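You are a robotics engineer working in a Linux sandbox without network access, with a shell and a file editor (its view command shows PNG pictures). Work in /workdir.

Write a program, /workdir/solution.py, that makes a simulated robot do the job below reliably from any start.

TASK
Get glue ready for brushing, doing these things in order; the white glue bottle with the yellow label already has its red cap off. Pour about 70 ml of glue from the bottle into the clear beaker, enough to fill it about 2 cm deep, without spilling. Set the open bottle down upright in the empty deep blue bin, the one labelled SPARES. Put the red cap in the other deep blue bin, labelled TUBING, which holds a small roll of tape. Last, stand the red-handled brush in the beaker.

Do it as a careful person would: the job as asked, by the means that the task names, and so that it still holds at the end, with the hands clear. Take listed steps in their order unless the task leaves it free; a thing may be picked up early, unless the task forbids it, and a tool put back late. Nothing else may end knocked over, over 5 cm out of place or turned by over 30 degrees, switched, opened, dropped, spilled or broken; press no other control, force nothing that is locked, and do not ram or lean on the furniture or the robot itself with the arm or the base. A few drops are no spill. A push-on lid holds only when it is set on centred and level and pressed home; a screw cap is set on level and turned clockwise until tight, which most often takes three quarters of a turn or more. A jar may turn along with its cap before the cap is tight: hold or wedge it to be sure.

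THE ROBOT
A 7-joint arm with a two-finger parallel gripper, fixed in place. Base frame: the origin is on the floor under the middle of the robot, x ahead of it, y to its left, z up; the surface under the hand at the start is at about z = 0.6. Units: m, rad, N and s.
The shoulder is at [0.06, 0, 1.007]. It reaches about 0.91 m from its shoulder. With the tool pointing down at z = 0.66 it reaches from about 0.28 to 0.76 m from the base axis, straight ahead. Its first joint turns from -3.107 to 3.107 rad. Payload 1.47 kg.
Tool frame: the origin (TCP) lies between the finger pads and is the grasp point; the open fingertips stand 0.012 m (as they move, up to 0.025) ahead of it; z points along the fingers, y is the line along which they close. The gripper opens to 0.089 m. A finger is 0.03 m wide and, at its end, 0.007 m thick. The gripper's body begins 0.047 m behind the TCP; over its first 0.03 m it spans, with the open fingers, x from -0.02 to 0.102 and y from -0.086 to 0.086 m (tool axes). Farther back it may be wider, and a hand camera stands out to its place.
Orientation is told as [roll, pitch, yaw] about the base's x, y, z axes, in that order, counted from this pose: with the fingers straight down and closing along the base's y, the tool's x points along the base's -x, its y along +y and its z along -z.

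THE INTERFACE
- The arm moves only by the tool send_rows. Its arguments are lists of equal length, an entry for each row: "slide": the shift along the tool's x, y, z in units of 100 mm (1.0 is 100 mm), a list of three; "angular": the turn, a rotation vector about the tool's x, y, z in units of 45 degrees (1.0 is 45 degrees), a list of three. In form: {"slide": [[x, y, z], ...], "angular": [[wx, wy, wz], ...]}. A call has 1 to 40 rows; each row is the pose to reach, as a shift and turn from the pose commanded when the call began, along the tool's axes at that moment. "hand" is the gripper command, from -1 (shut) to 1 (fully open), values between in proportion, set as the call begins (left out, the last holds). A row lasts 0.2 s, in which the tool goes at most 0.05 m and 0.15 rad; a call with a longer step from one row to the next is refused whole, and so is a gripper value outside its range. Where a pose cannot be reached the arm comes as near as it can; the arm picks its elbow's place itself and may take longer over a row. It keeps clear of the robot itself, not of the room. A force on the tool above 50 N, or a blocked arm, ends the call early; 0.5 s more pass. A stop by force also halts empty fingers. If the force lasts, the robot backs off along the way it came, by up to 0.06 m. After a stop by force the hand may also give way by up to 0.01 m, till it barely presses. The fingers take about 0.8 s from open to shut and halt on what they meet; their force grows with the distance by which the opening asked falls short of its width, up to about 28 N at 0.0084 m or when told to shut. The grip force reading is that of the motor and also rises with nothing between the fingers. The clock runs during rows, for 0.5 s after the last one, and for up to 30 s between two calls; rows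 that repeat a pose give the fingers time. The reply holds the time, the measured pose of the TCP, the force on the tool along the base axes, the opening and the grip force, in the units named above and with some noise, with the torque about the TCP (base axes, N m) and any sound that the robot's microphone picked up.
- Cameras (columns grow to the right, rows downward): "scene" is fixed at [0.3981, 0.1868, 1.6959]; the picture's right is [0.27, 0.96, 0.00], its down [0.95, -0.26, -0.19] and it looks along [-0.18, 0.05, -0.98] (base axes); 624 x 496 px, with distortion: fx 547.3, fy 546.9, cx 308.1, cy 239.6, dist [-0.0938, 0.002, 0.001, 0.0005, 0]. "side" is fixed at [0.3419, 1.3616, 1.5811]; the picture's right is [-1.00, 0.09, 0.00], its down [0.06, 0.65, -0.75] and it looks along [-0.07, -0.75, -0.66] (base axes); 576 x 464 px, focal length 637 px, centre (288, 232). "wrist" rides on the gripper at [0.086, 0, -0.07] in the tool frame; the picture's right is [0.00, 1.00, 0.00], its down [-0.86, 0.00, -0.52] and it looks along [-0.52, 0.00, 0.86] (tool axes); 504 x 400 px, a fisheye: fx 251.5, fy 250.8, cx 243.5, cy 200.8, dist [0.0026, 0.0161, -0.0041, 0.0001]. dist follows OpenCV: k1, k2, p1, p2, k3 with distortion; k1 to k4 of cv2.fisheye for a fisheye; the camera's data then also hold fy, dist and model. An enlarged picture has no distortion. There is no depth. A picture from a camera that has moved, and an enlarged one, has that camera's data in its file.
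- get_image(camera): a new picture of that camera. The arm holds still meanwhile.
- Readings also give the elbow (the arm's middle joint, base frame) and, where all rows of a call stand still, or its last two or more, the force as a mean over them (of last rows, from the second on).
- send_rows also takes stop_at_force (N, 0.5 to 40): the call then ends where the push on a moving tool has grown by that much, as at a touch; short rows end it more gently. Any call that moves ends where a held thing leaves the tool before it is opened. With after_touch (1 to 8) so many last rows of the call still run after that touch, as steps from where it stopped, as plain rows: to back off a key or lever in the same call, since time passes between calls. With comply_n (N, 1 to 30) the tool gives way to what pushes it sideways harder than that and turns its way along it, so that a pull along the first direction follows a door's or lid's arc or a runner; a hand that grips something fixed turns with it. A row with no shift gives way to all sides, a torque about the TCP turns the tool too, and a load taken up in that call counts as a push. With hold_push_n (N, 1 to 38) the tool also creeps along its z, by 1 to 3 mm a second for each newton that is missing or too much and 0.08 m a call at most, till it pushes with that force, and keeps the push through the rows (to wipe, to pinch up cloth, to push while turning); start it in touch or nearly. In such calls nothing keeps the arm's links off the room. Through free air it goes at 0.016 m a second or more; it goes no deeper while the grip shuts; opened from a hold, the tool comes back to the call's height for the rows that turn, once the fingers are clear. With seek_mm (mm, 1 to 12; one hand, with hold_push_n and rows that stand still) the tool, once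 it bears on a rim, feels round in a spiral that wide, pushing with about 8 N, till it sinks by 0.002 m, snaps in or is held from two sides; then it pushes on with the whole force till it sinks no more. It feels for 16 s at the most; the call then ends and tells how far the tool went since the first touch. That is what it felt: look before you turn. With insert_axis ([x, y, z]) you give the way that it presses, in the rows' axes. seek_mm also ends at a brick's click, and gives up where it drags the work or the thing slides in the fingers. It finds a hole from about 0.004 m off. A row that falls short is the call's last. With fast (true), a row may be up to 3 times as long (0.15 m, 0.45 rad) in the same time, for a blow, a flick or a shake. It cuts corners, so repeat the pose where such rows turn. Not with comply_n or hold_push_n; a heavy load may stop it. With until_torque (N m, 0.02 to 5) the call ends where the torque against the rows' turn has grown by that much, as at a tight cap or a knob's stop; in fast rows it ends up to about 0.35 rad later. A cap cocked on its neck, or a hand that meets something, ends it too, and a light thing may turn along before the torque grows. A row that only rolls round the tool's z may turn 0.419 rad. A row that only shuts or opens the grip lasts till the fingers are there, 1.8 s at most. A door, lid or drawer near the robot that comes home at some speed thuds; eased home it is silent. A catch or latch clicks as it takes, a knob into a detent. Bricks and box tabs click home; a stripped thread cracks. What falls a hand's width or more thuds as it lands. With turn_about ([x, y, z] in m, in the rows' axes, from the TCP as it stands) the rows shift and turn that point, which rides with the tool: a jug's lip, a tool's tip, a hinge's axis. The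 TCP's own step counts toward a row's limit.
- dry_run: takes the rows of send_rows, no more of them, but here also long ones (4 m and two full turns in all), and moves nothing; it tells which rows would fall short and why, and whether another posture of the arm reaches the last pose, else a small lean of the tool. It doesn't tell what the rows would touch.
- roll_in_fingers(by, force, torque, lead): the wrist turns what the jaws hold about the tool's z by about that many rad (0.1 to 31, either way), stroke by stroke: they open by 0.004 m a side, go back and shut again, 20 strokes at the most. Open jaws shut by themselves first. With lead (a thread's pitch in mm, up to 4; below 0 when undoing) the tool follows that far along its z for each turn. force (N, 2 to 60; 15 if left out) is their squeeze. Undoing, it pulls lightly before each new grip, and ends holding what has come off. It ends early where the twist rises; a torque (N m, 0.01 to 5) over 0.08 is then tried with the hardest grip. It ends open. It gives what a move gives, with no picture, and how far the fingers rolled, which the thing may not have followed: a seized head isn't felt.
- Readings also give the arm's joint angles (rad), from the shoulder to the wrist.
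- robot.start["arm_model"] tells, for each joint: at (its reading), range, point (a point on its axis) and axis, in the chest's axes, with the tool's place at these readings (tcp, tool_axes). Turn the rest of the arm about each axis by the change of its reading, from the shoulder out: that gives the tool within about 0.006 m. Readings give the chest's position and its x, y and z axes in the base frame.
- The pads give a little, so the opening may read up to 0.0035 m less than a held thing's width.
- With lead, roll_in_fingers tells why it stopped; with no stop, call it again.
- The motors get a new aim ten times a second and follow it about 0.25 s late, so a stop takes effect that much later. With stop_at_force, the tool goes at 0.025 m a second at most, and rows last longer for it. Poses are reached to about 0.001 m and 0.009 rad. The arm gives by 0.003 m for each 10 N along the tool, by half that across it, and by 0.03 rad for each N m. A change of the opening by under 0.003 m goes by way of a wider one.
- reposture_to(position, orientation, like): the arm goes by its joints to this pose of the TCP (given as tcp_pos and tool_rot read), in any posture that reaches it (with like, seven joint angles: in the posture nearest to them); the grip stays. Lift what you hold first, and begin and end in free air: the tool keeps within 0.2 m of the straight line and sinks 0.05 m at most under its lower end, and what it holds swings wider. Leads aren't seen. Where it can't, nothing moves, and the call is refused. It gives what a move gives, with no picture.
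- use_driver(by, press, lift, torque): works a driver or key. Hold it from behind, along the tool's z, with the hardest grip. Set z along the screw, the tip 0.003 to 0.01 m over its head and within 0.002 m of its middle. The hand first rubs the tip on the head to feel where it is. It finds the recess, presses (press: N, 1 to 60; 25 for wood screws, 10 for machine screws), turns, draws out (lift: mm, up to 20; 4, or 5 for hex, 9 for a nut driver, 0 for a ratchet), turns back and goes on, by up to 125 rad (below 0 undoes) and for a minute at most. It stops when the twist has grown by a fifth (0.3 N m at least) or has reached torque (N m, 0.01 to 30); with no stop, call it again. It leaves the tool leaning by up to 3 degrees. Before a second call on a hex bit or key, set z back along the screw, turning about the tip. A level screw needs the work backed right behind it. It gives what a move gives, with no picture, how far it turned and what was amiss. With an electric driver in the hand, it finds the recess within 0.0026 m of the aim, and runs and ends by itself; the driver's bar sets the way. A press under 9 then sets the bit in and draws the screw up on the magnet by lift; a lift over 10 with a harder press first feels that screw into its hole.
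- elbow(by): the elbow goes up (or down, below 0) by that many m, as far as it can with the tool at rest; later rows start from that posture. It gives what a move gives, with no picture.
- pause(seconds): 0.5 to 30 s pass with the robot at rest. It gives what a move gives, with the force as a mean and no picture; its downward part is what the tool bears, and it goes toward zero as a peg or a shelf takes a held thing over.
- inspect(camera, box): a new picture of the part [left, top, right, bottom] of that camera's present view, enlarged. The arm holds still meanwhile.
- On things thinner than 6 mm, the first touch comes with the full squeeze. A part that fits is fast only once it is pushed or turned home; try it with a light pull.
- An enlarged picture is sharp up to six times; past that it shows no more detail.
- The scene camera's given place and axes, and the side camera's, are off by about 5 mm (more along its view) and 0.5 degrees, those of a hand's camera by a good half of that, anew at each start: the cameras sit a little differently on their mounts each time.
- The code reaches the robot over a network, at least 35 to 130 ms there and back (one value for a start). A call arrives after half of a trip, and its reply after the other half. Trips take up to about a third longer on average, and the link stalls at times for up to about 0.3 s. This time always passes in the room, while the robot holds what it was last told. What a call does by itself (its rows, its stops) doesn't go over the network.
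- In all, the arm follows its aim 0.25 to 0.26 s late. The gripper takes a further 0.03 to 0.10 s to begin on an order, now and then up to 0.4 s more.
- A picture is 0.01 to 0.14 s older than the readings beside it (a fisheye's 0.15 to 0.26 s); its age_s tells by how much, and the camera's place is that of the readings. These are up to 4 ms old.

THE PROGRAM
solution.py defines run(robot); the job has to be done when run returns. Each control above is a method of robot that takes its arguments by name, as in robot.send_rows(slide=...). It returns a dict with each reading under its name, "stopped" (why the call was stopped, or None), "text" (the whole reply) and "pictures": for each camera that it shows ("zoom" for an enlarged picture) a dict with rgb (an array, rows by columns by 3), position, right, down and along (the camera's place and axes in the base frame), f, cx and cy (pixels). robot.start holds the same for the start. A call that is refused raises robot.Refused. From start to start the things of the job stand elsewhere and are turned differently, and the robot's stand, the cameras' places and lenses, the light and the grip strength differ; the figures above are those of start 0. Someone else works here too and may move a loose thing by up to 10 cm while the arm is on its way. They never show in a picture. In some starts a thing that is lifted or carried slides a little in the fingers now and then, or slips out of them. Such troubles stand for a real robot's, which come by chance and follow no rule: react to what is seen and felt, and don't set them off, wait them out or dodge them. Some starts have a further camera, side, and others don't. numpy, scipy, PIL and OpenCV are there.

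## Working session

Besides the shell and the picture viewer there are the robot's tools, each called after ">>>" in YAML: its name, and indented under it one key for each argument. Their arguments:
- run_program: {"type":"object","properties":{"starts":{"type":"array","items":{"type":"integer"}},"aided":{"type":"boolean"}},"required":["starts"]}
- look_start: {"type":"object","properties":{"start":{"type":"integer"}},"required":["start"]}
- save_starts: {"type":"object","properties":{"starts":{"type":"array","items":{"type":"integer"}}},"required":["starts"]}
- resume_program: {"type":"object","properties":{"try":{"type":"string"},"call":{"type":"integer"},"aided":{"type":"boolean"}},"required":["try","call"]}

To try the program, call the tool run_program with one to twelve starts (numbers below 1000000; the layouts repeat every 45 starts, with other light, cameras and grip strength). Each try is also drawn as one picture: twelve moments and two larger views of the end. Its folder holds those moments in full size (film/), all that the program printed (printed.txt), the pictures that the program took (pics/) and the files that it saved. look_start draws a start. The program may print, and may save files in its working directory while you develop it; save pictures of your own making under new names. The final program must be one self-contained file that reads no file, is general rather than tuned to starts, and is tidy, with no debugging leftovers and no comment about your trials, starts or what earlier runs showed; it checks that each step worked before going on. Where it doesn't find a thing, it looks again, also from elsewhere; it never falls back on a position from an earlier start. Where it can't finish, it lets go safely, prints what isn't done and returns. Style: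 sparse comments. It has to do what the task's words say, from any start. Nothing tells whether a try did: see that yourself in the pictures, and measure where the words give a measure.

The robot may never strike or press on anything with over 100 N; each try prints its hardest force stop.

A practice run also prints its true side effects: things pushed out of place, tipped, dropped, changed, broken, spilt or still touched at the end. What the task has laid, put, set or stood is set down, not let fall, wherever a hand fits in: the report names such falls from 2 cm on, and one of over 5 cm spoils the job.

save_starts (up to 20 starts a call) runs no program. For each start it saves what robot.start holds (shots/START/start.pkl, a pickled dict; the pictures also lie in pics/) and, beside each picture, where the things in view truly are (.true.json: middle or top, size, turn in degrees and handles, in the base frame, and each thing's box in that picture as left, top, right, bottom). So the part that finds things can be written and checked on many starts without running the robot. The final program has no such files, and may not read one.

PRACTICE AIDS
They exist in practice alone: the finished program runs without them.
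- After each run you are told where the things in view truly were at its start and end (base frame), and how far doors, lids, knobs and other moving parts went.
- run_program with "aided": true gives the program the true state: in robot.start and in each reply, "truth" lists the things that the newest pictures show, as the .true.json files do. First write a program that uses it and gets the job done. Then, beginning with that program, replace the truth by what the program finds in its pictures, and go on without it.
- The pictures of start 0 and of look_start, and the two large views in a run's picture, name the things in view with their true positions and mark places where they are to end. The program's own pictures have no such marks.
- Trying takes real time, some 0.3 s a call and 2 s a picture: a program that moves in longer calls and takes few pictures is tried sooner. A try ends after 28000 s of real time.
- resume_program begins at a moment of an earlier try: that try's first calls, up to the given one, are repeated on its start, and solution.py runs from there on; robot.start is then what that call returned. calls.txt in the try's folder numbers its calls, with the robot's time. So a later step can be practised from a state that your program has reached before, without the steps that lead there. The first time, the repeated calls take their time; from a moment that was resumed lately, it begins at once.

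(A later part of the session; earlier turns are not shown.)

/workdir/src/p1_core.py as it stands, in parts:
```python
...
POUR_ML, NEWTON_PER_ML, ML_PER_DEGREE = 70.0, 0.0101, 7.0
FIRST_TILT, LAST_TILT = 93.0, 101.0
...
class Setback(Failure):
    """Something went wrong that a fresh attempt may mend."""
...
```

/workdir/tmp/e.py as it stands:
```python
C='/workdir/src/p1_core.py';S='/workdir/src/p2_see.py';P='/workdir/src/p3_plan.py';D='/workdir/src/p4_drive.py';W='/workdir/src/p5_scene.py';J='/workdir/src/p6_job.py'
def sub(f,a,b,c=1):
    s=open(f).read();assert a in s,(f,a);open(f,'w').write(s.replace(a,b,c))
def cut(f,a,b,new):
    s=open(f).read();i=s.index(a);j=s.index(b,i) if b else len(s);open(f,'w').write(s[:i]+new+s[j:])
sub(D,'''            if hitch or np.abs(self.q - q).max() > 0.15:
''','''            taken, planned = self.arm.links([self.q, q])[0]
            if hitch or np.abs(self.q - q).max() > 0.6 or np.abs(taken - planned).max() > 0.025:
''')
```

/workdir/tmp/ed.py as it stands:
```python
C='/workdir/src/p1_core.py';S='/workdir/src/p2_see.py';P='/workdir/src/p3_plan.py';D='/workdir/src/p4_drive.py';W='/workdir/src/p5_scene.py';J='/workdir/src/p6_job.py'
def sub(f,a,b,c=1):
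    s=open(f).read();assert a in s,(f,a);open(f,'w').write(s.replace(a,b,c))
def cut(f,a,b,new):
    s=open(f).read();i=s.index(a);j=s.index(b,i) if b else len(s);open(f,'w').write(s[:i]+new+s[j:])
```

```bash
cd /workdir; cat src/p3_plan.py src/p5_scene.py
```

```text
def prism(place, x0, x1, y0, y1, top, radius=0.0):
    """An upright block with rounded corners, given in the frame of a place."""
    middle = carry(standing(place), np.array([[(x0 + x1) / 2, (y0 + y1) / 2, 0.0]]))[0]
    return (*middle[:2], np.cos(place[2]), np.sin(place[2]), (x1 - x0) / 2, (y1 - y0) / 2, radius, top)


def post(place, radius, top):
    return prism((place[0], place[1], 0.0), 0, 0, 0, 0, top, radius)


def prisms_of(name, place):
    if name in BINS:
        x, y, top = BIN_L / 2, BIN_W / 2, TABLE_Z + BIN_H
        return [prism(place, -x, x, y - BIN_WALL, y, top), prism(place, -x, x, -y, BIN_WALL - y, top),
                prism(place, -x, 2 * BIN_WALL - x, -y, y, top),
                prism(place, x - BIN_WALL, x, -y, y, TABLE_Z + BIN_FRONT_H)]
    if name == "brush":
        return [prism(place, -BRUSH_TIP, BRUSH_TIP, -0.019, 0.019, TABLE_Z + BRUSH_H)]
    if name == "tray":
        return [prism(place, -TRAY_L / 2, TRAY_L / 2, -TRAY_W / 2, TRAY_W / 2, TABLE_Z + TRAY_H, 0.008)]
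    sizes = {"bottle": [(BOTTLE_R, 0.112), (NECK_R, BOTTLE_H)], "beaker": [(BEAKER_R, BEAKER_H)],
             "cap": [(CAP_R, CAP_H)], "tape": [(TAPE_R, TAPE_H)]}
    return [post(place, radius, TABLE_Z + height) for radius, height in sizes[name]]


def distances(prisms, centres, radii):
    """Least signed distance from each set of spheres to each prism."""
    def signed(a, b):
        return np.sqrt(np.maximum(a, 0) ** 2 + np.maximum(b, 0) ** 2) + np.minimum(np.maximum(a, b), 0)

    x, y, z = np.ascontiguousarray(np.moveaxis(centres, -1, 0), np.float32)
    radii = np.asarray(radii, np.float32)
    least = []
    for x0, y0, cos, sin, half_x, half_y, radius, top in np.array(prisms, np.float32):
        dx, dy = x - x0, y - y0
        beside = signed(np.abs(cos * dx + sin * dy) - half_x, np.abs(cos * dy - sin * dx) - half_y) - radius
        least.append((signed(beside, z - top) - radii).min(-1))
    return np.stack(least, -1)


def hovering(poses, body):
    """The poses lifted until the body is well over everything on the table."""
    lowest = (carry(poses, body[:, :3])[..., 2] - body[:, 3]).min(-1)
    lifted = poses.copy()
    lifted[..., 2, 3] += np.maximum(HOVER_Z - lowest, 0)
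    return lifted


def descents(poses, body):
    return np.linspace(hovering(poses, body), poses, 5, axis=1)


class Planner:
    """Rates paths of the tool among the things on the table and finds routes above them."""

    def __init__(self, arm, table, places):
        self.arm, self.table = arm, table
        self.furniture = [prism(table, *box) for box in (BENCH, RACK, WALL)]
        self.furniture += [prism((0, 0, 0), *STAND), post(POLE, 0.04, 3.0)]
        self.column = [post(arm.shoulder, 0.085, arm.shoulder[2] + 0.08)]
        self.things = [part for name, place in places.items() for part in prisms_of(name, place)]

    def _hand_gaps(self, obstacles, poses, body):
        bulk = hand_spheres(OPEN_GAP)[hand_spheres(OPEN_GAP)[:, 2] < -0.04]
        over_table = (carry(poses, bulk[:, :3])[..., 2] - bulk[:, 3]).min(-1) - TABLE_Z
        return np.column_stack([distances(obstacles + self.column, carry(poses, body[:, :3]), body[:, 3]), over_table])

    def _arm_gaps(self, obstacles, q, body):
        centres, radii = self.arm.links(q)
        over_table = (centres[..., 2] - radii).min(-1) - TABLE_Z
        hand = carry(self.arm.forward(q)[0], body[::7, :3])
        to_hand = np.linalg.norm(hand[:, :, None] - centres[:, None, :4], axis=-1) - radii[:4] - body[::7, 3:]
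        return np.column_stack([distances(obstacles, centres, radii), over_table, to_hand.min((1, 2)),
                                distances(self.column, centres[:, 5:], radii[5:])])

    def rate(self, paths, body, penalty=0.0):
        """Safe ways along the paths, best first: cost, index of the path and posture at its start."""
        obstacles = self.furniture + self.things
        wrists = paths[..., :3, 3] - 0.247 * paths[..., :3, 2] - self.arm.shoulder
        index = np.flatnonzero(np.linalg.norm(wrists, axis=-1).max(1) < 0.75)
        gaps = self._hand_gaps(obstacles, paths[index, -1], body)
        index = index[gaps.min(1) > 0.004]
        if not len(index):
            return []
        gaps = np.min([self._hand_gaps(obstacles, paths[index, k], body) for k in range(paths.shape[1])], 0)
        cost = np.full(len(paths), np.inf)
        cost[index] = np.where(gaps.min(1) > 0.004, np.exp(-gaps / 0.008).sum(1), np.inf)
        cost += penalty
        index = np.flatnonzero(np.isfinite(cost))
        if not len(index):
            return []
        first, which = self.arm.postures(paths[index, 0])
        index, q = index[which], first
        cost, strain = cost[index], np.zeros(len(index))
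        for k in range(paths.shape[1] if len(index) else 0):
            before = q
            q, error = self.arm.solve(paths[index, k], q, 4)
            gaps, slack = self._arm_gaps(obstacles, q, body), self.arm.slack(q)
            here = 0.5 * np.exp(-gaps / 0.02).sum(1) + np.exp(-slack.clip(0) / 0.08) + np.abs(q - before).max(1) ** 2
            strain = np.maximum(strain, np.where((error < 5e-4) & (slack > 0) & (gaps.min(1) > 0.005), here, np.inf))
        cost = cost + strain + 0.03 * np.abs(first[:, 2])
        return [(cost[k], index[k], first[k]) for k in np.argsort(cost) if np.isfinite(cost[k])]

    def route(self, start, ways, body, upright=None):
        """The best of the rated ways that can be got to, and the postures to pass on the way there.

        `upright` is an axis of the tool frame that has to stay up, as nearly as the way allows."""
        limits = [np.pi] if upright is None else CARRY_TILTS
        routes = (self._route(start, ways, body, upright, limit) for limit in limits)
        return next((route for route in routes if route[0] is not None), (None, []))

    def _route(self, start, ways, body, upright, most_tilt):
        obstacles = self.furniture + [prism(self.table, 0, TABLE_SIZE[0], 0, TABLE_SIZE[1], CLUTTER_Z)]

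        def gaps(q):
            tool = self.arm.forward(q)[0]
            tilt = np.arccos((tool[:, 2, :3] @ upright).clip(-1, 1)) if upright is not None else np.zeros(len(q))
            return np.column_stack([self._hand_gaps(obstacles, tool, body), self._arm_gaps(obstacles, q, body),
                                    most_tilt - tilt])

        @lru_cache(maxsize=None)
        def free(a, b):
            along = gaps(segment(nodes[a], nodes[b], 0.07))
            return (along > np.minimum(along[[0, -1]].min(0) - 0.003, 0.02)).all()

        goals = []
        for way in ways[:600]:
            if len(goals) < 30 and all(np.abs(way[2] - other[2]).max() > 0.3 for other in goals):
                goals.append(way)
        if not goals:
            return None, []
        costs, indices, postures = map(np.array, zip(*goals))
        vias = self._vias(self.arm.forward([start, start, start, *postures[:3]])[0])
        nodes = np.vstack([start, postures, vias[gaps(vias).min(1) > 0.025]])
        length = np.linalg.norm(nodes[:, None] - nodes, axis=-1)
        weight = 0.03 + 0.025 * length + 0.004 * length ** 2
        for _ in range(400):
            total, parent = dijkstra(weight, indices=0, return_predecessors=True)
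            chain = [1 + int(np.argmin(total[1:len(costs) + 1] + costs))]
            if not np.isfinite(total[chain[0]]):
                break
            while chain[0]:
                chain.insert(0, parent[chain[0]])
            blocked = next((edge for edge in pairwise(chain) if not free(*edge)), None)
            if blocked is None:
                return indices[chain[-1] - 1], nodes[chain[1:]]
            weight[blocked] = np.inf
        return None, []

    def _vias(self, ends, count=70):
        random = np.random.default_rng(0)
        poses = ends[random.integers(len(ends), size=count)]
        poses[:, :3, :3] = turn_z(random.normal(0, 1.2, count)) @ poses[:, :3, :3]
        spots = random.uniform((0.15, 0.1, 0.25), (0.42, 0.4, 0.42), (count, 3))
        poses[:, :3, 3] = carry(standing(self.table), spots)
        return self.arm.postures(poses)[0]


def bottle_grasp(lean):
    """The tool in the bottle's frame, with the camera on the side of its x and the palm clear of the mouth."""
    return frame((-0.008, 0, np.interp(lean, [0.3, 0.55], [0.092, 0.085])), tool_axes(0.0, lean, camera_ahead=True))


def low_grasp(x, axes, gap):
    """The tool with its fingertips just off the table, centred on a point of a flat thing."""
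    tips = grid([-0.015, 0.015], [-gap / 2 - 0.006, gap / 2 + 0.006], [fingertip_z(gap)]) @ axes.T
    contact = (tips[tips[:, 2] < tips[:, 2].min() + 0.012].mean(0) + tips.mean(0)) / 2
    return frame((x - contact[0], -contact[1], 0.002 - tips[:, 2].min()), axes)


def brush_grasps():
    """Grasps that suit standing the brush up, others that only serve to bring it nearer, and their awkwardness."""
    direct = [low_grasp(-0.058, tool_axes(0.0, lean), 0.022) for lean in np.radians([8, 16, 24, 32])]
    awkward, awkwardness = [], []
    for x, side, skew, lean, roll in product([-0.066, -0.05, 0.027, 0.06], [0, np.pi], [0, -0.2, 0.2, -0.45, 0.45],
                                             np.radians([-15, 0, 15, 30, 45]), [0, -0.14, 0.14]):
        width = 2 * brush_half_width(x)
        if width / np.cos(skew) + 0.03 * np.tan(abs(skew)) < BRUSH_OPENING - 0.007:
            awkward.append(low_grasp(x, tool_axes(side + skew, lean, True) @ turn([1, 0, 0], roll), width))
            awkwardness.append(0.8 * abs(skew) + 0.4 * abs(lean) + 2 * abs(roll) + 0.1 * (x > 0) + 0.3 * (x > 0.04))
    return np.array(direct), np.array(awkward), np.array(awkwardness)


def by_the_handle(grasp):
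    """Whether the brush is held at its handle's end, with the camera behind it and the bristles in its view."""
    return grasp[0, 0] < 0 and grasp[0, 3] < 0 and grasp[0, 2] > 0.1


def bin_spots(place, reach_x, reach_y):
    spots = grid(np.linspace(-reach_x, reach_x, 7), np.linspace(-reach_y, reach_y, 7))
    return standing(place, BIN_FLOOR_Z) @ np.concatenate([all_round(spot, 0.0) for spot in spots])


# Where the bottle points, its roll about its axis, how much higher than needed it is held, and its tilt on arrival.
POUR_STANCES = grid(np.radians(np.arange(0, 360, 15)), np.radians([0, -35, 35, -70, 70]), [0.0, 0.02, 0.045, 0.075],
                    np.radians([0, 40]))


def pouring(beaker, stances, tilt):
    """The bottle with its lip over the beaker's middle and its side clear of the rim; more upright, it stands back."""
    azimuth, roll, extra_height, least_tilt = np.atleast_2d(stances).T
    tilt = np.maximum(tilt, least_tilt)
    axes, back, steep = turn_z(azimuth) @ turn([0, 1, 0], tilt), ramp(tilt, 0.69, 0.0), np.maximum(tilt, 0.69)
    height = TABLE_Z + BEAKER_H + (0.034 + 0.033 * np.cos(steep)) / np.sin(steep) + 0.11 * back + extra_height
    lip = [beaker[0], beaker[1], 0] + np.outer(height, UP) - (0.003 + 0.07 * back[:, None]) * heading(azimuth)
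    return frame(lip - axes @ [NECK_R - 0.002, 0, BOTTLE_H], axes @ turn_z(roll))


def pour_paths(beaker, grasp, body):
    tilts = np.radians([0, 20, 40, 52, 64, 76, 88, LAST_TILT])
    paths = np.stack([pouring(beaker, POUR_STANCES, tilt) for tilt in tilts], 1) @ grasp
    return np.concatenate([hovering(paths[:, :1], body), paths], 1)


def pour_penalties(grasp):
    """Best is a low pour without roll, begun upright, in which the hand camera keeps the rim in view."""
    cameras = pouring((0, 0), POUR_STANCES, np.radians(72)) @ grasp @ CAMERA
    x, y, z = np.moveaxis(carry(np.linalg.inv(cameras), circle(BEAKER_R, TABLE_Z + BEAKER_H, 12)), -1, 0)
    scale = np.arctan2(np.hypot(x, y), z) / np.hypot(x, y)
    unseen = ((np.abs(x * scale) > 0.93) | (np.abs(y * scale) > 0.76)).mean(1)
    return 0.15 * np.abs(POUR_STANCES[:, 1]) + 6 * POUR_STANCES[:, 2] + 1.5 * POUR_STANCES[:, 3] + 0.7 * unseen


def dipped(beaker):
    return np.concatenate([leaning(beaker, side * np.radians(14), -side * 0.009) for side in (-1, 1)])


def handy_spots(table):
    spots = grid(np.arange(0.12, 0.41, 0.055), np.arange(0.05, 0.34, 0.045), np.radians(np.arange(0, 360, 30)))
    tips = at(spots, np.array([[-BRUSH_TIP, 0, 0], [BRUSH_TIP, 0, 0]]))
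    return standing(table) @ np.array([standing(spot, 0.0) for spot in spots[tips[..., 1].min(1) > 0.025]])


def viewpoints(table, x, y, azimuth):
    """Poses from which the hand camera looks at a spot of the table from about the azimuth given."""
    spot = carry(standing(table), np.array([[x, y, 0.0]]))[0]
    poses = []
    for swing, lean in product([0.0, -0.4, 0.4, -0.8, 0.8], [0.0, -0.15]):
        axes = tool_axes(table[2] + azimuth + swing, lean)
        poses.append(frame(spot - axes @ carry(CAMERA, np.array([[0, -0.06, 0.42]]))[0], axes))
    return np.array(poses)[:, None]


def body_with(name, grasp, opening):
    shape = SHAPES[name]
    return np.vstack([hand_spheres(opening), spheres(carry(np.linalg.inv(grasp), shape[:, :3]), shape[:, 3])])

BOTTLE_TOP = np.vstack([circle(NECK_R, BOTTLE_H, 8), circle(BOTTLE_R, 0.1, 8)])
# How a thing is told: the score that convinces anywhere, the score that confirms its known place,
# its telling points and the share of them that a picture must show, and what it might be taken for.
Sign = namedtuple("Sign", "finder convincing confirming points share lookalikes")
SIGNS = {"tubing": Sign(find_bin, 0.95, 0.8, BIN_TOPS, 0.3, ["spares"]),
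         "spares": Sign(find_bin, 0.95, 0.8, BIN_TOPS, 0.3, ["tubing"]),
         "brush": Sign(find_brush, 0.9, 0.7, grid(np.linspace(-0.08, 0.03, 9), [-0.01, 0.01], [0.008]), 0.7, []),
         "cap": Sign(find_cap, 0.9, 0.5, circle(0.01, CAP_H / 2, 8), 0.9, ["brush"]),
         "bottle": Sign(find_bottle, 0.6, 0.33, BOTTLE_TOP, 0.7, []),
         "beaker": Sign(find_beaker, 0.55, 0.36, circle(BEAKER_R, BEAKER_H, 32), 0.11, BINS)}


def ball(centre, radius):
    return centre + radius * np.vstack([circle(1, 0, 8), circle(0.7, 0.7, 8), circle(0.7, -0.7, 8), UP, -UP])


def disc(centre, radius, step):
    steps = step * np.arange(-(radius // step), radius // step + 1)
    offsets = grid(steps, steps, [0.0])
    return offsets[np.linalg.norm(offsets, axis=1) <= radius] + [centre[0], centre[1], 0]


def apart(place, other):
    return np.linalg.norm(place[:2] - other[:2])


def is_clear(view, places, points):
    """Whether a thing at each of the places would show whole, large enough and from well above."""
    points = at(places, points)
    sight = view.position - points.mean(1)
    distance = np.linalg.norm(sight, axis=1)
    return (view.share(points) > 0.85) & (sight[:, 2] > 0.42 * distance) & (distance < 0.0026 * view.focal[0])


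def uncertainty(view, place, points):
    points = at(place[None], points)[0]
    sight = view.position - points.mean(0)
    return (0.002 + 0.012 * (sight @ sight) / max(sight[2], 0.01)) / max(view.share(points), 0.05)


class Scene:
    """What the cameras have shown: the table, the places of the things and how the hand holds one of them."""

    def __init__(self, driver, pictures):
        self.driver = driver
        self.casts = {camera: colour_cast(pictures[camera]) for camera in CAMERAS}
        self.seat = find_seat(View(pictures["wrist"], self.casts["wrist"]), driver.pose)
        self.table, self.tray_score = None, 0.0
        self.places, self.errors, self.sightings = {}, {}, Counter()
        self.shifts, self.missing, self.brush_stands = {}, set(), False
        self.held = self.grasp = self.first_grasp = self.first_slide = self.slide = None
        self.grasp_known = False

    def is_sure(self, name):
        return self.sightings[name] >= 2 and self.errors[name] < 0.013

    def is_off_table(self, name):
        return name == self.held or name == "brush" and self.brush_stands

    def covered(self, name, spots):
        """Which of the spots lie within the outline of a bin or of the brush."""
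        if name not in self.places:
            return np.zeros(len(spots), bool)
        half = (BIN_L / 2 + 0.005, BIN_W / 2 + 0.005) if name in BINS else (BRUSH_TIP + 0.01, 0.02)
        local = carry(np.linalg.inv(standing(self.places[name])), spots[:, :3] * [1, 1, 0])
        return (np.abs(local[:, :2]) < half).all(1)

    def lies_in(self, name, bin_name):
        return name in self.places and self.covered(bin_name, self.places[name][None])[0]

    def floor(self, name):
        return BIN_FLOOR_Z if any(self.lies_in(name, bin_name) for bin_name in BINS if bin_name != name) else TABLE_Z

    def doubt(self, name):
        self.sightings[name], self.errors[name] = 0, 0.02

    def forget(self, name):
        self.doubt(name)
        return self.places.pop(name)

    def take(self, name):
        """The fingers have closed on the thing, which lines it up between them."""
        tool, floor = self.driver.pose, self.floor(name)
        place, yaw = self.forget(name), np.arctan2(tool[1, 0], tool[0, 0])
        lay = place[2] if name == "brush" else yaw
        yaw += np.pi * (np.cos(yaw - lay) < 0)
        middle = tool[:3, 3] + (place[:2] - tool[:2, 3]) @ heading(lay)[:2] * heading(yaw)
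        self.held, self.grasp_known, self.first_slide, self.slide = name, True, None, None
        self.grasp = self.first_grasp = np.linalg.inv(standing((*middle[:2], yaw), floor)) @ tool

    def let_go(self, set_down):
        pose, name = self.driver.pose @ np.linalg.inv(self.grasp), self.held
        self.held = None
        if set_down and pose[2, 2] > 0.9:
            self.places[name] = np.array([pose[0, 3], pose[1, 3], np.arctan2(pose[1, 0], pose[0, 0])])
            self.errors[name], self.sightings[name] = 0.012, 1

    def locate_table(self):
        shoulder = self.driver.arm.shoulder
        views = [self._view(camera, self.driver.picture(camera)) for camera in CAMERAS]
        for view in views:
            bins = [place for place, score in find_bins(view, partial(disc, shoulder, 0.9))[:2] if score > 0.6]
            table, score = find_table(views, shoulder, bins) if bins else (None, 0.0)
            if score > 0.5:
                self.table = table
                return

    def look(self, camera, names=SIGNS):
        """Takes a picture; notes in `shifts` how far it shows things off their places and in `missing` those gone."""
        picture = self.driver.picture(camera)
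        self.shifts, self.missing = {}, set()
        if camera == "wrist" and (self.held == "bottle" or self.held == "brush" and by_the_handle(self.first_grasp)):
            self._follow(self._view(camera, picture, hide_held=False))
        view = self._view(camera, picture)
        for name in names:
            # Only the hand camera tells a bin's front from its back.
            if name != self.held and (name not in BINS or camera == "wrist"):
                self._sight(view, name)
        if self.held != "brush" and "brush" not in self.places and "beaker" in self.places.keys() - self.missing:
            self.brush_stands |= shows_handle(view, self.places["beaker"])
        if camera == "scene":
            tray, score = find_tray(view, self._table_spots)
            if score > self.tray_score:
                self.places["tray"], self.tray_score = tray, score

    def _view(self, camera, picture, hide_held=True):
        """The picture with the robot blanked."""
        view, driver = View(picture, self.casts[camera]), self.driver
        *parts, housing = [part.reshape(-1, 3) for part in hand_parts(round(max(driver.gap, 0.0), 3))]
        if self.held and hide_held:
            parts.append(carry(np.linalg.inv(self.grasp), SHAPES[self.held][:, :3]))
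        if camera == "wrist":
            view.position = view.position + driver.pose[:3, :3] @ self.seat
        else:
            parts += [housing, np.vstack([ball(UP * z, 0.04) for z in (-0.15, -0.25)])]
            centres, radii = driver.arm.links(driver.q)
            view.hide(map(ball, centres[0], radii))
        view.hide(carry(driver.pose, part) for part in parts)
        return view

    def _follow(self, view):
        self.slide = find_slide(view, self.driver.pose, self.held, self.first_grasp, self.slide)
        if self.first_slide is None:
            self.first_slide = self.slide
        pose, shape = slid(self.first_grasp, self.slide - self.first_slide)[0], SHAPES[self.held][:, :3]
        self.shifts[self.held] = np.linalg.norm(carry(self.grasp @ pose, shape) - shape, axis=1).max()
        self.grasp = np.linalg.inv(pose)
        self.grasp_known &= (np.abs(self.slide - self.first_slide) < [0.012, 0.012, 0.012, 0.22]).all()

    def _table_spots(self, step):
        return carry(standing(self.table, 0.0), grid(*[np.arange(0, size, step) for size in TABLE_SIZE], [0.0]))

    def _in_view(self, view, name, place):
        """Whether the picture would show enough of the thing at that place, past the robot and the bins' walls."""
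        points = at(place[None], SIGNS[name].points)[0]
        shown = np.isfinite(view.sample("grey", points))
        walls = [wall for other in BINS if other in self.places for wall in prisms_of(other, self.places[other])]
        if walls and name not in BINS:
            lengths, sight = np.arange(0.03, 0.2, 0.004), view.position - points
            rays = points[:, None] + lengths[:, None] * (sight / np.linalg.norm(sight, axis=1, keepdims=True))[:, None]
            shown &= distances(walls, rays, 0.04 * lengths).min(1) > 0
        return shown.mean() > SIGNS[name].share

    def _sight(self, view, name):
        sign, known = SIGNS[name], self.places.get(name)
        in_view = known is not None and self._in_view(view, name, known)
        place, score = self._seek_near(view, name) if in_view else (None, 0.0)
        if score < sign.convincing:
            other, rival = self._seek_wide(view, name)
            if (rival > max(sign.convincing, score + 0.1) and is_clear(view, other[None], sign.points)[0]
                    and (known is None or self._in_view(view, name, other))):
                place, score = other, rival
        if score > sign.confirming and place is not None:
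            self._note(view, name, place[:3])
        if score <= sign.confirming and in_view:
            self.missing.add(name)

    def _seek_near(self, view, name):
        sign, known = SIGNS[name], self.places[name]
        radius = min(self.errors[name] + uncertainty(view, known, sign.points), 0.02)
        if name in BINS and not is_clear(view, known[None], sign.points)[0]:
            return None, bin_score(view, known + disc((0, 0), 0.01, 0.002), 0.25).max()
        distance = np.linalg.norm(at(known[None], sign.points)[0].mean(0) - view.position)
        close = name in ("beaker", "bottle") and distance < 0.13
        lifts = self.floor(name) - TABLE_Z + (np.arange(-0.004, 0.005, 0.002) if close else np.zeros(1))

        def area(step):
            spots = disc(known, min(radius, 0.012), 0.002) if close else disc(known, radius, min(step, radius / 2))
            return np.column_stack([np.repeat(spots, len(lifts), 0), np.tile(lifts, len(spots))])

        return sign.finder(view, area)

    def _seek_wide(self, view, name):
        sign = SIGNS[name]
        core = sign.points[::4] * ([0.3, 0.3, 1] if name in ("brush", *BINS) else 1)

        def area(step):
            spots = disc(self.places[name], 0.13, step) if self.is_sure(name) else self._table_spots(step)
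            for other in sign.lookalikes:
                spots = spots[~self.covered(other, spots)]
            return spots[is_clear(view, spots, core)]

        if name not in BINS or self.is_sure(name):
            return sign.finder(view, area)
        return find_named_bin(view, area, name) if name == "tubing" or "tubing" in self.places else (None, 0.0)

    def _note(self, view, name, place):
        """Keeps the more exact of the old place and the new one, unless the thing has plainly moved."""
        points, known = SIGNS[name].points, self.places.get(name)
        error, shift = uncertainty(view, place, points), np.inf if known is None else apart(place, known)
        turned_round = name in BINS and known is not None and np.cos(place[2] - known[2]) < 0
        if turned_round and self.is_sure(name) and shift < 0.04:
            return
        if known is None or turned_round or shift > 1.3 * (error + self.errors[name]):
            self.sightings[name], self.errors[name] = 0, np.inf
        self.sightings[name] += bool(is_clear(view, place[None], points)[0])
        if error < 1.2 * self.errors[name]:
            self.places[name], self.errors[name], self.shifts[name] = place, error, shift
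            tape, score = find_tape(view, place) if name == "tubing" else (None, 0.0)
            if score > 0.7:
                self.places["tape"] = tape
```

```bash
cd /workdir; cat src/p2_see.py
```

```text
def ramp(value, zero, one):
    return np.clip((value - zero) / (one - zero), 0, 1)


def colour_cast(picture):
    red, green, blue = np.log(picture["rgb"].reshape(-1, 3) + 8.0).T
    neutral = (np.abs(red - green) < 0.25) & (np.abs(blue - green) < 0.25) & (green > 4.2)
    return np.median((red - green)[neutral]), np.median((blue - green)[neutral])


def edge_directions(image):
    """Cosine and sine of twice the direction of the edges, fading where they are no stronger than the grain."""
    dx, dy = (cv2.Sobel(image, cv2.CV_32F, *order) / 8 for order in ((1, 0), (0, 1)))
    xx, yy, xy = (cv2.GaussianBlur((a * b).mean(2), (0, 0), 0.8) for a, b in ((dx, dx), (dy, dy), (dx, dy)))
    total = xx + yy + 4 * np.percentile(xx + yy, 35) + 1.5e-4
    return (yy - xx) / total, -2 * xy / total


class View:
    """A picture as colour layers that are sampled at points in space; hidden points give NaN."""

    def __init__(self, picture, cast):
        self.position = np.asarray(picture["position"])
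        self.axes = np.array([picture[key] for key in ("right", "down", "along")])
        self.focal = np.array([picture["f"], picture.get("fy", picture["f"])])
        self.centre = np.array([picture["cx"], picture["cy"]])
        self.dist = picture.get("dist")
        self.fisheye = picture.get("model") == "fisheye"
        log = np.log(cv2.GaussianBlur(picture["rgb"].astype(np.float32), (0, 0), 0.6) + 8)
        grey = log.mean(2)
        warm = log[..., 0] - log[..., 1] - cast[0]
        cool = log[..., 2] - log[..., 1] - cast[1]
        blue = ramp(-warm, 0.03, 0.1) * ramp(cool, 0.12, 0.24) * ramp(cool + 1.2 * warm, 0.36, 0.26)
        reddish = ramp(cool - 0.15 * warm, 0.12, 0.04) * ramp(cool + 0.3 * np.minimum(warm, 0.8), -0.14, -0.05)
        layers = {"grey": grey, "blue": blue,
                  "rim": grey - 0.5 * (1 - blue) * np.maximum(grey - 3.8, 0) * 2,
                  "red": ramp(warm, 0.25, 0.6) * reddish, "pink": ramp(warm, 0.07, 0.25) * reddish,
                  "violet": ramp(cool, 0.3, 0.45) * ramp(cool + 1.2 * warm, 0.35, 0.5) * ramp(warm, 0.4, 0.3),
                  "yellow": ramp(-cool, 0.25, 0.5) * ramp(warm, 0.4, 0.3),
                  "white": ramp(np.abs(warm), 0.25, 0.15) * ramp(cool, 0.24, 0.14) * ramp(cool, -0.35, -0.25),
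                  "wood": ramp(-cool, 0.06, 0.14) * ramp(warm, 0.35, 0.25)}
        layers["edge_cos"], layers["edge_sin"] = edge_directions(log)
        self.layers = {name: layer.astype(np.float32) for name, layer in layers.items()}
        self.size = np.array(grey.shape[::-1])
        if self.fisheye:
            rows, columns = np.indices(grey.shape)
            self._blank(np.hypot(columns - self.centre[0], rows - self.centre[1]) > 1.05 * self.focal[0])

    def _blank(self, mask):
        for layer in self.layers.values():
            layer[mask] = np.nan

    def hide(self, solids):
        """Blanks what lies behind convex solids, each given by its corner points."""
        mask = np.zeros(self.size[::-1], np.uint8)
        for corners in solids:
            ahead = corners[(corners - self.position) @ self.axes[2] > 0.005]
            if len(ahead) > 2:
                pixels = np.clip(self.project(ahead), -5000, 5000).round().astype(np.int32)
                cv2.fillConvexPoly(mask, cv2.convexHull(pixels), 1)
        self._blank(cv2.dilate(mask, np.ones((9, 9), np.uint8)) > 0)

    def project(self, points):
        local = (points - self.position) @ self.axes.T
        depth = local[..., 2]
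        off_axis = np.hypot(local[..., 0], local[..., 1]) + 1e-9
        if self.fisheye:
            angle = np.arctan2(off_axis, depth)
            radius = angle * np.polyval([*self.dist[::-1], 1.0], angle * angle)
        else:
            radius = off_axis / np.maximum(depth, 1e-3)
            if self.dist is not None:
                radius = radius * np.polyval([self.dist[1], self.dist[0], 1.0], np.minimum(radius * radius, 1.5))
        return local[..., :2] * (radius / off_axis)[..., None] * self.focal + self.centre

    def sample(self, layer, points):
        return self._read(layer, self.project(points))

    def _read(self, layer, pixels):
        count = pixels.size // 2
        rows = np.resize(pixels.astype(np.float32), (count // 1024 + 1, 1024, 2))
        values = cv2.remap(self.layers[layer], rows, None, cv2.INTER_LINEAR, borderValue=np.nan)
        return values.ravel()[:count].reshape(pixels.shape[:-1])

    def follows(self, curves):
        """How well the picture's edges follow each piece of the curves, from -1 to 1."""
        pixels = self.project(curves)
        middles, steps = (pixels[..., 1:, :] + pixels[..., :-1, :]) / 2, np.diff(pixels, axis=-2)
        dx, dy = steps[..., 0], steps[..., 1]
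        return ((self._read("edge_cos", middles) * (dx * dx - dy * dy) + self._read("edge_sin", middles) * 2 * dx * dy)
                / (dx * dx + dy * dy + 1e-9))

    def facing(self, places):
        away = self.position[:2] - places[:, :2]
        return np.column_stack([places[:, :2], np.arctan2(away[:, 1], away[:, 0]), places[:, 3:]])

    def share(self, points):
        return np.isfinite(self.sample("grey", points)).mean(-1)

    def pixel_size(self, point):
        return np.linalg.norm(point - self.position) / self.focal[0]


def at(places, points):
    """Points of a thing's own frame at each of the places: x, y, yaw and, if given, height over the table."""
    x, y, yaw, *lift = places.T[..., None]
    cos, sin = np.cos(yaw), np.sin(yaw)
    return np.stack([x + cos * points[:, 0] - sin * points[:, 1], y + sin * points[:, 0] + cos * points[:, 1],
                     TABLE_Z + points[:, 2] + sum(lift, 0 * x)], -1)


def seen_mean(values, least=0.6):
    """Mean over the visible probes; it fades where fewer than the share `least` are visible."""
    visible = np.isfinite(values).sum(-1)
    return np.nansum(values, -1) / np.maximum(visible, least * values.shape[-1])


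def line_contrast(view, layer, points, across):
    """How much brighter lines are than their two sides, and half the difference between the sides."""
    middle, left, right = (view.sample(layer, points + side * across) for side in (0, -1, 1))
    return middle - (left + right) / 2, np.abs(left - right) / 2


def arc(radius, z, count, half_angle=np.pi):
    """A polygon whose sides touch the circle."""
    return radius / np.cos(half_angle / count) * heading(np.linspace(-half_angle, half_angle, count + 1)) + UP * z


def second(pair):
    return pair[1]


def climb(score, place, steps, rounds=4):
    """Best place near the given one, on ever finer grids."""
    offsets = grid(*[step * np.arange(-2, 3) if step else [0.0] for step in np.append(steps, [0])[:len(place)]])
    for shrink in 0.5 ** np.arange(rounds):
        places = place + shrink * offsets
        scores = score(places)
        place = places[scores >= scores.max() - 1e-3].mean(0)
    return place, float(scores.max())


def find(score, places, steps, count=1, rough=None):
    """The best place and its score, refined from the most promising of the places."""
    starts = best_of(rough or score, places, count, 0.006) if len(places) else []
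    return max((climb(score, start, steps, 3) for start in starts), key=second, default=(None, 0.0))


def best_of(score, places, count=1, apart=0.03):
    """The highest scoring places that lie apart from each other."""
    scores = np.concatenate([score(part) for part in np.array_split(places, len(places) // 4000 + 1)])
    found = []
    while len(found) < count and np.isfinite(scores).any():
        found.append(places[np.nanargmax(scores)])
        scores[np.linalg.norm(places[:, :2] - found[-1][:2], axis=1) < apart] = np.nan
    return found


def coloured(view, layer, places, z):
    return places[view.sample(layer, at(places, UP[None] * z))[:, 0] > 0.4]


def turned(places, step):
    yaws = np.radians(np.arange(0, 360, step))
    return np.column_stack([np.repeat(places[:, :2], len(yaws), 0), np.tile(yaws, len(places))])


def sideways(view, points):
    """Two axes square to the line of sight to each point."""
    sight = points - view.position
    sight /= np.linalg.norm(sight, axis=-1, keepdims=True)
    first = np.cross(view.axes[1], sight)
    first /= np.linalg.norm(first, axis=-1, keepdims=True)
    return np.stack([first, np.cross(sight, first)], -2)


def find_cap(view, area):
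    def around(places, layer, probes):
        middles = at(places, UP[None] * CAP_H / 2)
        return view.sample(layer, middles + probes[:, :2] @ sideways(view, middles[:, 0]))

    def score(places):
        blur = view.pixel_size(at(places, np.zeros((1, 3))).mean((0, 1)))
        inside = around(places, "red", np.vstack([circle(0.003, 0, 4), circle(0.007, 0, 12)]))
        outside = around(places, "pink", np.vstack([circle(radius + 1.5 * blur, 0, 32) for radius in (0.019, 0.026)]))
        return seen_mean(inside, 1.0) - 6 * seen_mean(outside)

    place, quality = find(score, coloured(view, "red", area(0.003), CAP_H / 2), (0.002, 0.002, 0))
    disc = grid(*[np.arange(-0.028, 0.0285, 0.001)] * 2, [CAP_H / 2])
    disc = disc[np.hypot(disc[:, 0], disc[:, 1]) < 0.028]
    for _ in range(2 if quality > 0.3 else 0):
        weight = np.nan_to_num(view.sample("red", at(place[None], disc))[0])
        place[:2] += weight @ disc[:, :2] / max(weight.sum(), 1)
    return place, quality


def brush_score(view, places):
    def sides(xs, margin=0.0, z=0.0):
        return [np.column_stack([xs, side * (brush_half_width(xs) + margin), z + 0 * xs]) for side in (-1, 1)]

    def solid(layer, *probes):
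        return np.fmin(*(view.sample(layer, at(places, np.vstack(probes) + z * UP)) for z in (0.003, 0.009)))

    def across(x, half_width=0.012):
        return grid([x], np.linspace(-half_width, half_width, 4), [0.011])

    handle = np.linspace(-0.076, 0.01, 16)
    inside = np.hstack([solid("pink", *sides(handle, -0.003), grid([-0.08, *handle], [0.0], [0.0])),
                        view.sample("pink", at(places, across(0.0105, 0.01)))])
    outside = np.hstack([solid("red", *sides(handle, 0.004), grid([-0.086], [-0.004, 0, 0.004], [0.0])),
                         view.sample("red", at(places, across(0.0165)))])
    bristles, beside = (view.sample("grey", at(places, grid([0.048, 0.062, 0.076], [-y, y], [0.008])))
                        for y in (0.01, 0.032))
    outline, ferrule = (np.hstack([view.follows(at(places, line)) for line in lines])
                        for lines in (sides(np.linspace(-0.078, 0.08, 20), z=0.006), map(across, (0.013, 0.04))))
    return (0.8 * seen_mean(inside, 0.7) - seen_mean(outside) + 0.2 * seen_mean(outline) + 0.1 * seen_mean(ferrule)
            + 0.2 * seen_mean(2 * ramp(beside - bristles, 0.1, 0.5) - 1))


def find_brush(view, area):
    places = turned(area(0.005), 6)
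    places = places[view.sample("pink", at(places, grid([-0.065, -0.04, 0.0], [0.0], [0.008]))).sum(-1) > 1.5]
    return find(partial(brush_score, view), places, (0.002, 0.002, 0.04))


def flanks(view, places, radius, low, high, count):
    """How well the edges follow the two sides of upright cylinders, and how far the view shows them at all."""
    sides = [np.linspace((0.1 * radius, side * radius, low), (0.1 * radius, side * radius, high), count + 1)
             for side in (-1, 1)]
    slant = (np.linalg.norm(view.position[:2] - places[:, :2], axis=1) - radius) / np.abs(view.position[2] - TABLE_Z)
    return seen_mean(np.hstack([view.follows(at(places, side)) for side in sides])), ramp(slant, 0.1, 0.3)


def find_bottle(view, area):
    band = np.vstack([arc(BOTTLE_R, z, 4, 0.9) for z in (0.03, 0.045, 0.06, 0.076)])
    shoulder, hole = circle(0.019, 0.108, 12), circle(0.005, BOTTLE_H, 6)

    def score(places):
        places = view.facing(places)
        sides, slant = flanks(view, places, BOTTLE_R, 0.02, 0.095, 5)
        mouth = seen_mean(view.follows(at(places, arc(NECK_R - 0.001, BOTTLE_H, 16))))
        top = seen_mean(view.follows(at(places, arc(BOTTLE_R, 0.1, 20))))
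        label = seen_mean(view.sample("yellow", at(places, band)), 0.5)
        white = seen_mean(view.sample("white", at(places, np.vstack([shoulder, hole]))))
        outer, inner = (seen_mean(view.sample("grey", at(places, probes)), 0.01) for probes in (shoulder, hole))
        shape = 0.4 * mouth + 0.6 * (1 - slant) * top + slant * (0.2 * sides + 0.4 * label)
        return white * shape * ramp(outer - inner, -0.2, 0.15)

    return find(score, coloured(view, "white", area(0.0025), 0.108), (0.001, 0.001, 0), 4)


def find_beaker(view, area):
    spots = area(0.003)
    least = np.clip(0.8 * view.share(at(spots, circle(BEAKER_R, BEAKER_H, 16))).max(initial=0), 0.12, 0.5)

    def rim(places, count=14):
        return seen_mean(view.follows(at(places, arc(BEAKER_R - 0.0005, BEAKER_H - 0.001, count))), least)

    def darkness(places):
        ring = at(places, circle(BEAKER_R - 0.001, BEAKER_H - 0.001, 48))
        across = np.cross(np.roll(ring, 1, 1) - np.roll(ring, -1, 1), ring - view.position)
        across *= max(0.003, 1.7 * view.pixel_size(ring.mean((0, 1)))) / np.linalg.norm(across, axis=-1, keepdims=True)
        peak, step = line_contrast(view, "grey", ring, across)
        return seen_mean(np.tanh(np.maximum(-peak - 0.7 * step, 0) / 0.1), least)

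    def score(places):
        return 0.5 * rim(places, 48) + 0.5 * darkness(places)

    return find(score, spots, (0.001, 0.001, 0), 12, rim if least > 0.3 else None)


def bin_outline(margin, step):
    """Points round a bin (its low front toward +x) at the height of the walls' tops, and the way across them."""
    x, y = BIN_L / 2 + margin, BIN_W / 2 + margin
    walls = [((-x + 0.008, y, BIN_H), (x - 0.003, y, BIN_H), (0, 1, 0)),
             ((-x + 0.008, -y, BIN_H), (x - 0.003, -y, BIN_H), (0, 1, 0)),
             ((-x, 0.008 - y, BIN_H), (-x, y - 0.008, BIN_H), (1, 0, 0)),
             ((x, 0.015 - y, BIN_FRONT_H), (x, y - 0.015, BIN_FRONT_H), (1, 0, 0))]
    lines = [segment(a, b, step) for a, b, _ in walls]
    return np.vstack(lines), np.vstack([np.tile(wall[2], (len(line), 1)) for wall, line in zip(walls, lines)])


BIN_INSIDE, BIN_OUTSIDE = bin_outline(-0.008, 0.035)[0], bin_outline(0.009, 0.035)[0]
BIN_TOPS, BIN_ACROSS = bin_outline(-0.0015, 0.01)
BIN_CORNERS = np.multiply([(1, 1, 1), (-1, 1, 1), (-1, -1, 1), (1, -1, 1), (1, 1, 1)],
                          (BIN_L / 2 - 0.002, BIN_W / 2 - 0.002, 0.003))
BIN_FOOT = np.vstack([segment(a, b, 0.02) for a, b in pairwise(BIN_CORNERS)])


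def bin_bulk(view, places, least=0.85):
    def solid(outline):
        foot = outline * [1, 1, 0] + 0.004 * UP
        return np.fmin(view.sample("blue", at(places, outline)), view.sample("blue", at(places, foot)))

    return seen_mean(solid(BIN_INSIDE), least) - 0.5 * seen_mean(solid(BIN_OUTSIDE))


def bin_edges(view, places, least=0.85):
    points = at(places, BIN_TOPS)
    spread = max(0.003, 1.6 * view.pixel_size(points.mean((0, 1))))
    across = spread * (at(places, BIN_ACROSS) - at(places, np.zeros((1, 3))))
    peak, step = line_contrast(view, "rim", points, across)
    return seen_mean(np.tanh(np.maximum(peak - 0.5 * step, 0) / 0.12) * view.sample("blue", points), least)


def bin_score(view, places, least=0.85):
    return np.minimum(2 * bin_edges(view, places, least), 1.3 * bin_bulk(view, places, least))


def find_bins(view, area, count=3):
    def fit(places):
        foot = seen_mean(view.follows(at(places, BIN_FOOT)))
        return bin_edges(view, places) + 0.5 * bin_bulk(view, places) + 0.5 * foot

    bulk = partial(bin_bulk, view)
    places = coloured(view, "blue", coloured(view, "blue", area(0.01), 0.004), 0.07)
    steps = np.arange(-0.012, 0.0125, 0.002)
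    offsets = grid(steps, steps, np.radians(np.add.outer([0, 180], np.arange(-6, 6.5, 1.5)).ravel()))
    found = []
    for rough in best_of(bulk, turned(places, 6), count, 0.1) if len(places) else []:
        place = find(fit, climb(bulk, rough, (0.005, 0.005, 0.05), 2)[0] + offsets, (0.001, 0.001, 0.012))[0]
        found.append((place, float(bin_score(view, place[None])[0])))
    return sorted(found, key=second, reverse=True)


def find_bin(view, area):
    return max(find_bins(view, area, 1), key=second, default=(None, 0.0))


def find_tape(view, bin_place):
    """The roll's cardboard core, a pale ring on the blue floor of a bin."""
    def score(places):
        core, inside, outside = (view.sample("blue", at(places, circle(radius, TAPE_H, 24)))
                                 for radius in (0.018, 0.011, 0.026))
        return seen_mean(np.fmax(inside, outside) - core, 0.5)

    floor = grid(np.arange(-0.085, 0.086, 0.002), np.arange(-0.042, 0.043, 0.002), [0.0])
    places = at(bin_place[None], floor)[0] * [1, 1, 0]
    return climb(score, best_of(score, places)[0], (0.001, 0.001, 0), 1)


def find_named_bin(view, area, name):
    """The bin that holds the tape is the one for tubing."""
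    return next(((place, score) for place, score in find_bins(view, area)
                 if (find_tape(view, place)[1] > 0.7) == (name == "tubing")), (None, 0.0))


def find_tray(view, area):
    probes = grid(np.linspace(-0.48, 0.48, 21) * TRAY_L, np.linspace(-0.46, 0.46, 11) * TRAY_W, [0.8 * TRAY_H])

    def score(places):
        return 6 * seen_mean(view.sample("violet", at(places, probes)), 1.0)

    places = coloured(view, "violet", area(0.015), 0.8 * TRAY_H)
    if not len(places):
        return None, 0.0
    return climb(score, best_of(score, turned(places, 15))[0], (0.015, 0.015, 0.1))


def find_table(views, shoulder, bins):
    """The near right corner and heading of the table, from its edges and those of the bench over it."""
    length, width = TABLE_SIZE
    x, y, top = BENCH[0], BENCH[2], BENCH[4] - TABLE_Z
    sides = [((0, 0.01, 0), (0, width, 0), (1, 0, 0)), ((0.01, 0, 0), (length, 0, 0), (0, 1, 0)),
             ((length, 0.01, 0), (length, y - 0.04, 0), (-1, 0, 0)),
             ((x, y, top), (x, y + 0.3, top), (1, 0, 0)), ((x, y, top), (x + 0.2, y, top), (0, 1, 0))]
    lines = [segment(a, b, 0.04) for a, b, _ in sides]
    edge = np.vstack(lines)
    across = np.vstack([np.tile(side[2], (len(line), 1)) for side, line in zip(sides, lines)])
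    bench = grid([x + 0.05, x + 0.15], [y + 0.03, y + 0.12, y + 0.25], [top])

    def score(places, spread):
        total = 0.0
        for view in views:
            inside, outside = (view.sample("grey", at(places, edge + side * spread * across)) for side in (1, -1))
            total = total + seen_mean(np.tanh(np.abs(inside - outside) / 0.2), 0.8)
            total = total + 0.3 * seen_mean(view.sample("wood", at(places, bench)))
        return total / len(views)

    middle = np.mean([place[:2] for place in bins], 0)
    bearing = np.arctan2(*(middle - shoulder[:2])[::-1])
    places = grid(np.arange(-0.3, -0.06, 0.01), np.arange(-0.58, -0.3, 0.01), bearing - np.radians(np.arange(5, 70, 2)))
    places[:, :2] = middle + (turn_z(places[:, 2])[:, :2, :2] @ places[:, :2, None])[..., 0]
    starts = best_of(lambda part: score(part, 0.012), places, 6, 0.02)
    return max((climb(lambda part: score(part, 0.005), start, (0.005, 0.005, 0.015), 3) for start in starts),
               key=second)


def find_seat(view, tool):
    """How far the hand camera sits off its given place, in tool axes, from the dark fingers standing wide open."""
    edge = np.vstack([np.linspace(a, b, 9)[1:-1] for a, b in pairwise(FINGER_OUTLINE)])
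    outward = np.cross(np.repeat(np.diff(FINGER_OUTLINE, axis=0), 7, 0), edge - CAMERA[:3, 3])
    outward /= np.linalg.norm(outward, axis=1, keepdims=True)
    edge, outward = (np.vstack([points, points * [1, -1, 1]]) for points in (edge, outward))

    def score(shifts, spread=0.0004):
        outside, inside = (view.sample("grey", carry(tool, edge + side * spread * outward - shifts[:, None]))
                           for side in (1, -1))
        return seen_mean(np.tanh(outside - inside))

    shifts = grid(*[np.arange(-0.011, 0.0115, 0.001)] * 3)
    shift, quality = find(score, shifts, (0.0005, 0.0005, 0.0005), rough=partial(score, spread=0.0008))
    return shift * (quality > 0.25)


def slid(grasp, slides):
    """A held thing in the tool frame after a shift along the tool's axes and a turn between the pads."""
    slides = np.atleast_2d(slides)
    return frame(slides[:, :3], turn([0, 1, 0], slides[:, 3])) @ np.linalg.inv(grasp)


def held_bottle_score(view, poses):
    mouth = [arc(radius, BOTTLE_H, 28) for radius in (NECK_R, NECK_R - 0.002)]
    body = [arc(BOTTLE_R, z, 6, 0.6) for z in (0.002, 0.083, 0.1)]
    label, plain = (view.sample("yellow", carry(poses, np.vstack([arc(BOTTLE_R, z, 4, 0.3) for z in heights])))
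                    for heights in ((0.03, 0.06, 0.08), (0.088, 0.1)))
    edges = [seen_mean(view.follows(carry(poses, curve))) for curve in mouth + body]
    return np.dot([0.4, 0.3, 0.1, 0.1, 0.1], edges) + 0.2 * (seen_mean(label) - seen_mean(plain))


def held_brush_score(view, poses):
    def strip(layer, xs, half_width=0.012, z=0.011):
        return seen_mean(view.sample(layer, carry(poses, grid(xs, np.linspace(-1, 1, 7) * half_width, [z]))), 0.01)

    end = strip("pink", [-0.081, -0.078], 0.003, 0.003) - strip("pink", [-0.086, -0.089], 0.003, 0.003)
    neck = strip("pink", [0.01, 0.005, -0.002]) - strip("pink", [0.016, 0.021, 0.028])
    root = strip("grey", [0.037, 0.032, 0.026]) - strip("grey", [0.043, 0.05, 0.06])
    return 0.3 * end + 0.5 * neck + 0.4 * np.tanh(root)


def find_slide(view, tool, name, grasp, last=None):
    """How the held bottle or brush has slid since the last look.

    The first look, before lifting, gives the shift that is only due to errors of sight."""
    look = held_bottle_score if name == "bottle" else held_brush_score
    steps = np.array([0.001, 0.001, 0.002, 0.04 if name == "bottle" else 0.02])
    if last is None:
        last, counts, margin = np.zeros(4), (9, 7, 4, 0) if name == "bottle" else (8, 7, 0, 0), 0.0
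    else:
        counts, margin = (12, 0, 6, 6) if name == "bottle" else (8, 0, 0, 20), 0.06

    def score(slides):
        return look(view, tool @ slid(grasp, slides)) - np.linalg.norm((slides - last) * [8, 8, 8, 0.3], axis=1)

    slides = last + steps * grid(*[np.arange(-count, count + 1) for count in counts])
    slide, quality = find(score, slides, steps / 2 * np.sign(counts))
    return slide if quality > score(last[None])[0] + margin else last


def leaning(beaker, lean, foot):
    """The brush with its bristles on the beaker's bottom, so far off the middle, in every direction."""
    axes = turn([0, 1, 0], np.pi / 2 + lean)
    return all_round(beaker) @ frame([foot, 0, 0.005] - axes @ [BRUSH_TIP, 0, BRUSH_H / 2], axes)


def shows_handle(view, beaker):
    """Whether the red handle rises out of the beaker."""
    stances = product([0.25, 0.35, 0.42, 0.49], [-0.02, -0.012])
    poses = np.concatenate([leaning(beaker, lean, foot) for lean, foot in stances])
    handle, beyond = (view.sample("pink", carry(poses, grid(xs, [0.0], [BRUSH_H / 2])))
                      for xs in (np.linspace(-0.078, 0.005, 12), [-0.1, -0.11]))
    return (seen_mean(handle, 0.8) - seen_mean(beyond)).max() > 0.75
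```

```bash
cd /workdir; cat tmp/ed.py > tmp/e.py; cat >> tmp/e.py <<'EOF'
sub(C,'FIRST_TILT, LAST_TILT = 93.0, 101.0','FIRST_TILT, LAST_TILT = 93.5, 101.0')
sub(J,'return self.poured > POUR_ML - 6','return self.poured > POUR_ML - 7')
sub(D,'''        return self.robot.get_image(camera=camera)["pictures"][camera]
''','''        try:
            return self.robot.get_image(camera=camera)["pictures"][camera]
        except self.robot.Refused as refusal:
            raise Setback(f"the {camera} camera gave no picture") from refusal
''')
EOF
python3 tmp/e.py; cat tmp/t22.py; python3 tmp/t22.py "runs('021')"; python3 tmp/t22.py "runs('019')"
```

```text
exec(open('tmp/h.py').read())
warnings.simplefilter('ignore')
for run in eval(sys.argv[1]):
    L=pickle.load(open(f'runs/{run}/log.pkl','rb'));g=None;w0=None;o=[];pend=[];quick=[];err=0
    for l in L:
        if l['kind']=='look' and 'pose' in l and l['held']=='bottle':
            g=l['grasp'];x=[x for x in l['truth'] or [] if x['name']=='glue bottle'];est=np.degrees(np.arccos((l['pose'][:3,:3]@g[:3,:3].T)[2,2]))
            if x and est>50: err=x[0]['tilt']-est;sl=np.degrees(l['slide'][3])
        if l['kind']!='call' or l['name']!='pause': continue
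        r=l['reply'];s=l['args']['seconds']
        if s<1: continue
        w=-r['mean force'][2];R=Rotation.from_euler('xyz',r['tool_rot']).as_matrix()@FINGERS_DOWN;tilt=np.degrees(np.arccos((R@g[:3,:3].T)[2,2]))
        if s==10:
            pend.append(w)
            if len(pend)==6:
                if w0 is None: w0=np.mean(pend);o.append('W%.3f'%w0)
                else: o.append('| %.1f%+.0f sl%.0f n%d => %.0f (%.0f)'%(quick[-1],err,sl,len(quick),(w0-np.mean(pend))/.0101,(1.662-np.mean(pend))/.0101));quick=[]
                pend=[]
        else: quick.append(tilt)
    print(run[9:],*o)
34 W1.695 | 91.6-1 sl-1 n5 => 53 (50) | 94.0-1 sl-1 n5 => 56 (53) | 95.8-2 sl-1 n5 => 82 (78)
36 W1.655 | 92.8+0 sl0 n5 => 68 (69)
37 W1.655 | 93.2-0 sl0 n5 => 63 (64) | 93.6-0 sl1 n5 => 75 (75)
38 W1.702 | 93.1+0 sl0 n5 => 71 (67)
39 W1.645 | 92.2-0 sl-1 n5 => 60 (61) | 92.9-2 sl-2 n5 => 61 (63) | 94.0-2 sl-2 n5 => 61 (63) | 93.6-1 sl0 n5 => 62 (63) | 94.4-1 sl0 n5 => 72 (74)
40 W1.622 | 93.2-0 sl0 n5 => 61 (65) | 94.0-0 sl-0 n5 => 61 (65) | 95.1-1 sl-0 n5 => 61 (65) | 96.4-1 sl0 n5 => 77 (81)
41 W1.655 | 92.8-0 sl0 n5 => 64 (64) | 93.8-0 sl0 n5 => 66 (67)
43 W1.632 | 91.8+2 sl2 n5 => 67 (70)
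44 W1.645 | 90.9-1 sl2 n5 => 49 (51) | 93.2-1 sl2 n5 => 67 (68)
52 W1.657 | 93.1+0 sl0 n5 => 62 (62) | 90.8-0 sl3 n5 => 69 (70)
58 W1.663 | 93.1+0 sl0 n5 => 66 (66)
71 W1.665 | 90.8-1 sl2 n5 => 51 (51) | 93.4-1 sl2 n5 => 65 (65)
20 W1.630 | 92.3-1 sl-1 n5 => 55 (58) | 94.5-1 sl-1 n5 => 74 (77)
22 W1.642 | 91.6-1 sl-1 n5 => 49 (51) | 95.1-1 sl-1 n5 => 71 (73)
23 W1.642 | 92.1-0 sl-1 n5 => 56 (58) | 93.8-1 sl-1 n5 => 65 (67)
25 W1.658 | 90.8-2 sl-2 n5 => 46 (46) | 94.2-1 sl-2 n5 => 68 (68)
27 W1.660 | 93.0+0 sl-0 n5 => 65 (65)
28 W1.642 | 93.1+0 sl0 n5 => 67 (69)
29 W1.668 | 91.9-1 sl-1 n5 => 53 (52) | 94.8-1 sl-1 n5 => 70 (69)
31 W1.677 | 93.0-0 sl0 n5 => 68 (66)
32 W1.663 | 92.1-0 sl-1 n5 => 59 (59) | 93.9-1 sl-1 n5 => 70 (70)
33 W1.662 | 92.7+0 sl-1 n5 => 64 (64)
6 W1.647 | 92.8+0 sl-0 n5 => 45 (47) | 94.0-1 sl2 n5 => 48 (50) | 94.6-2 sl5 n5 => 64 (66)
8 W1.668 | 90.8-1 sl2 n5 => 46 (45) | 94.4-1 sl2 n5 => 70 (69)
```

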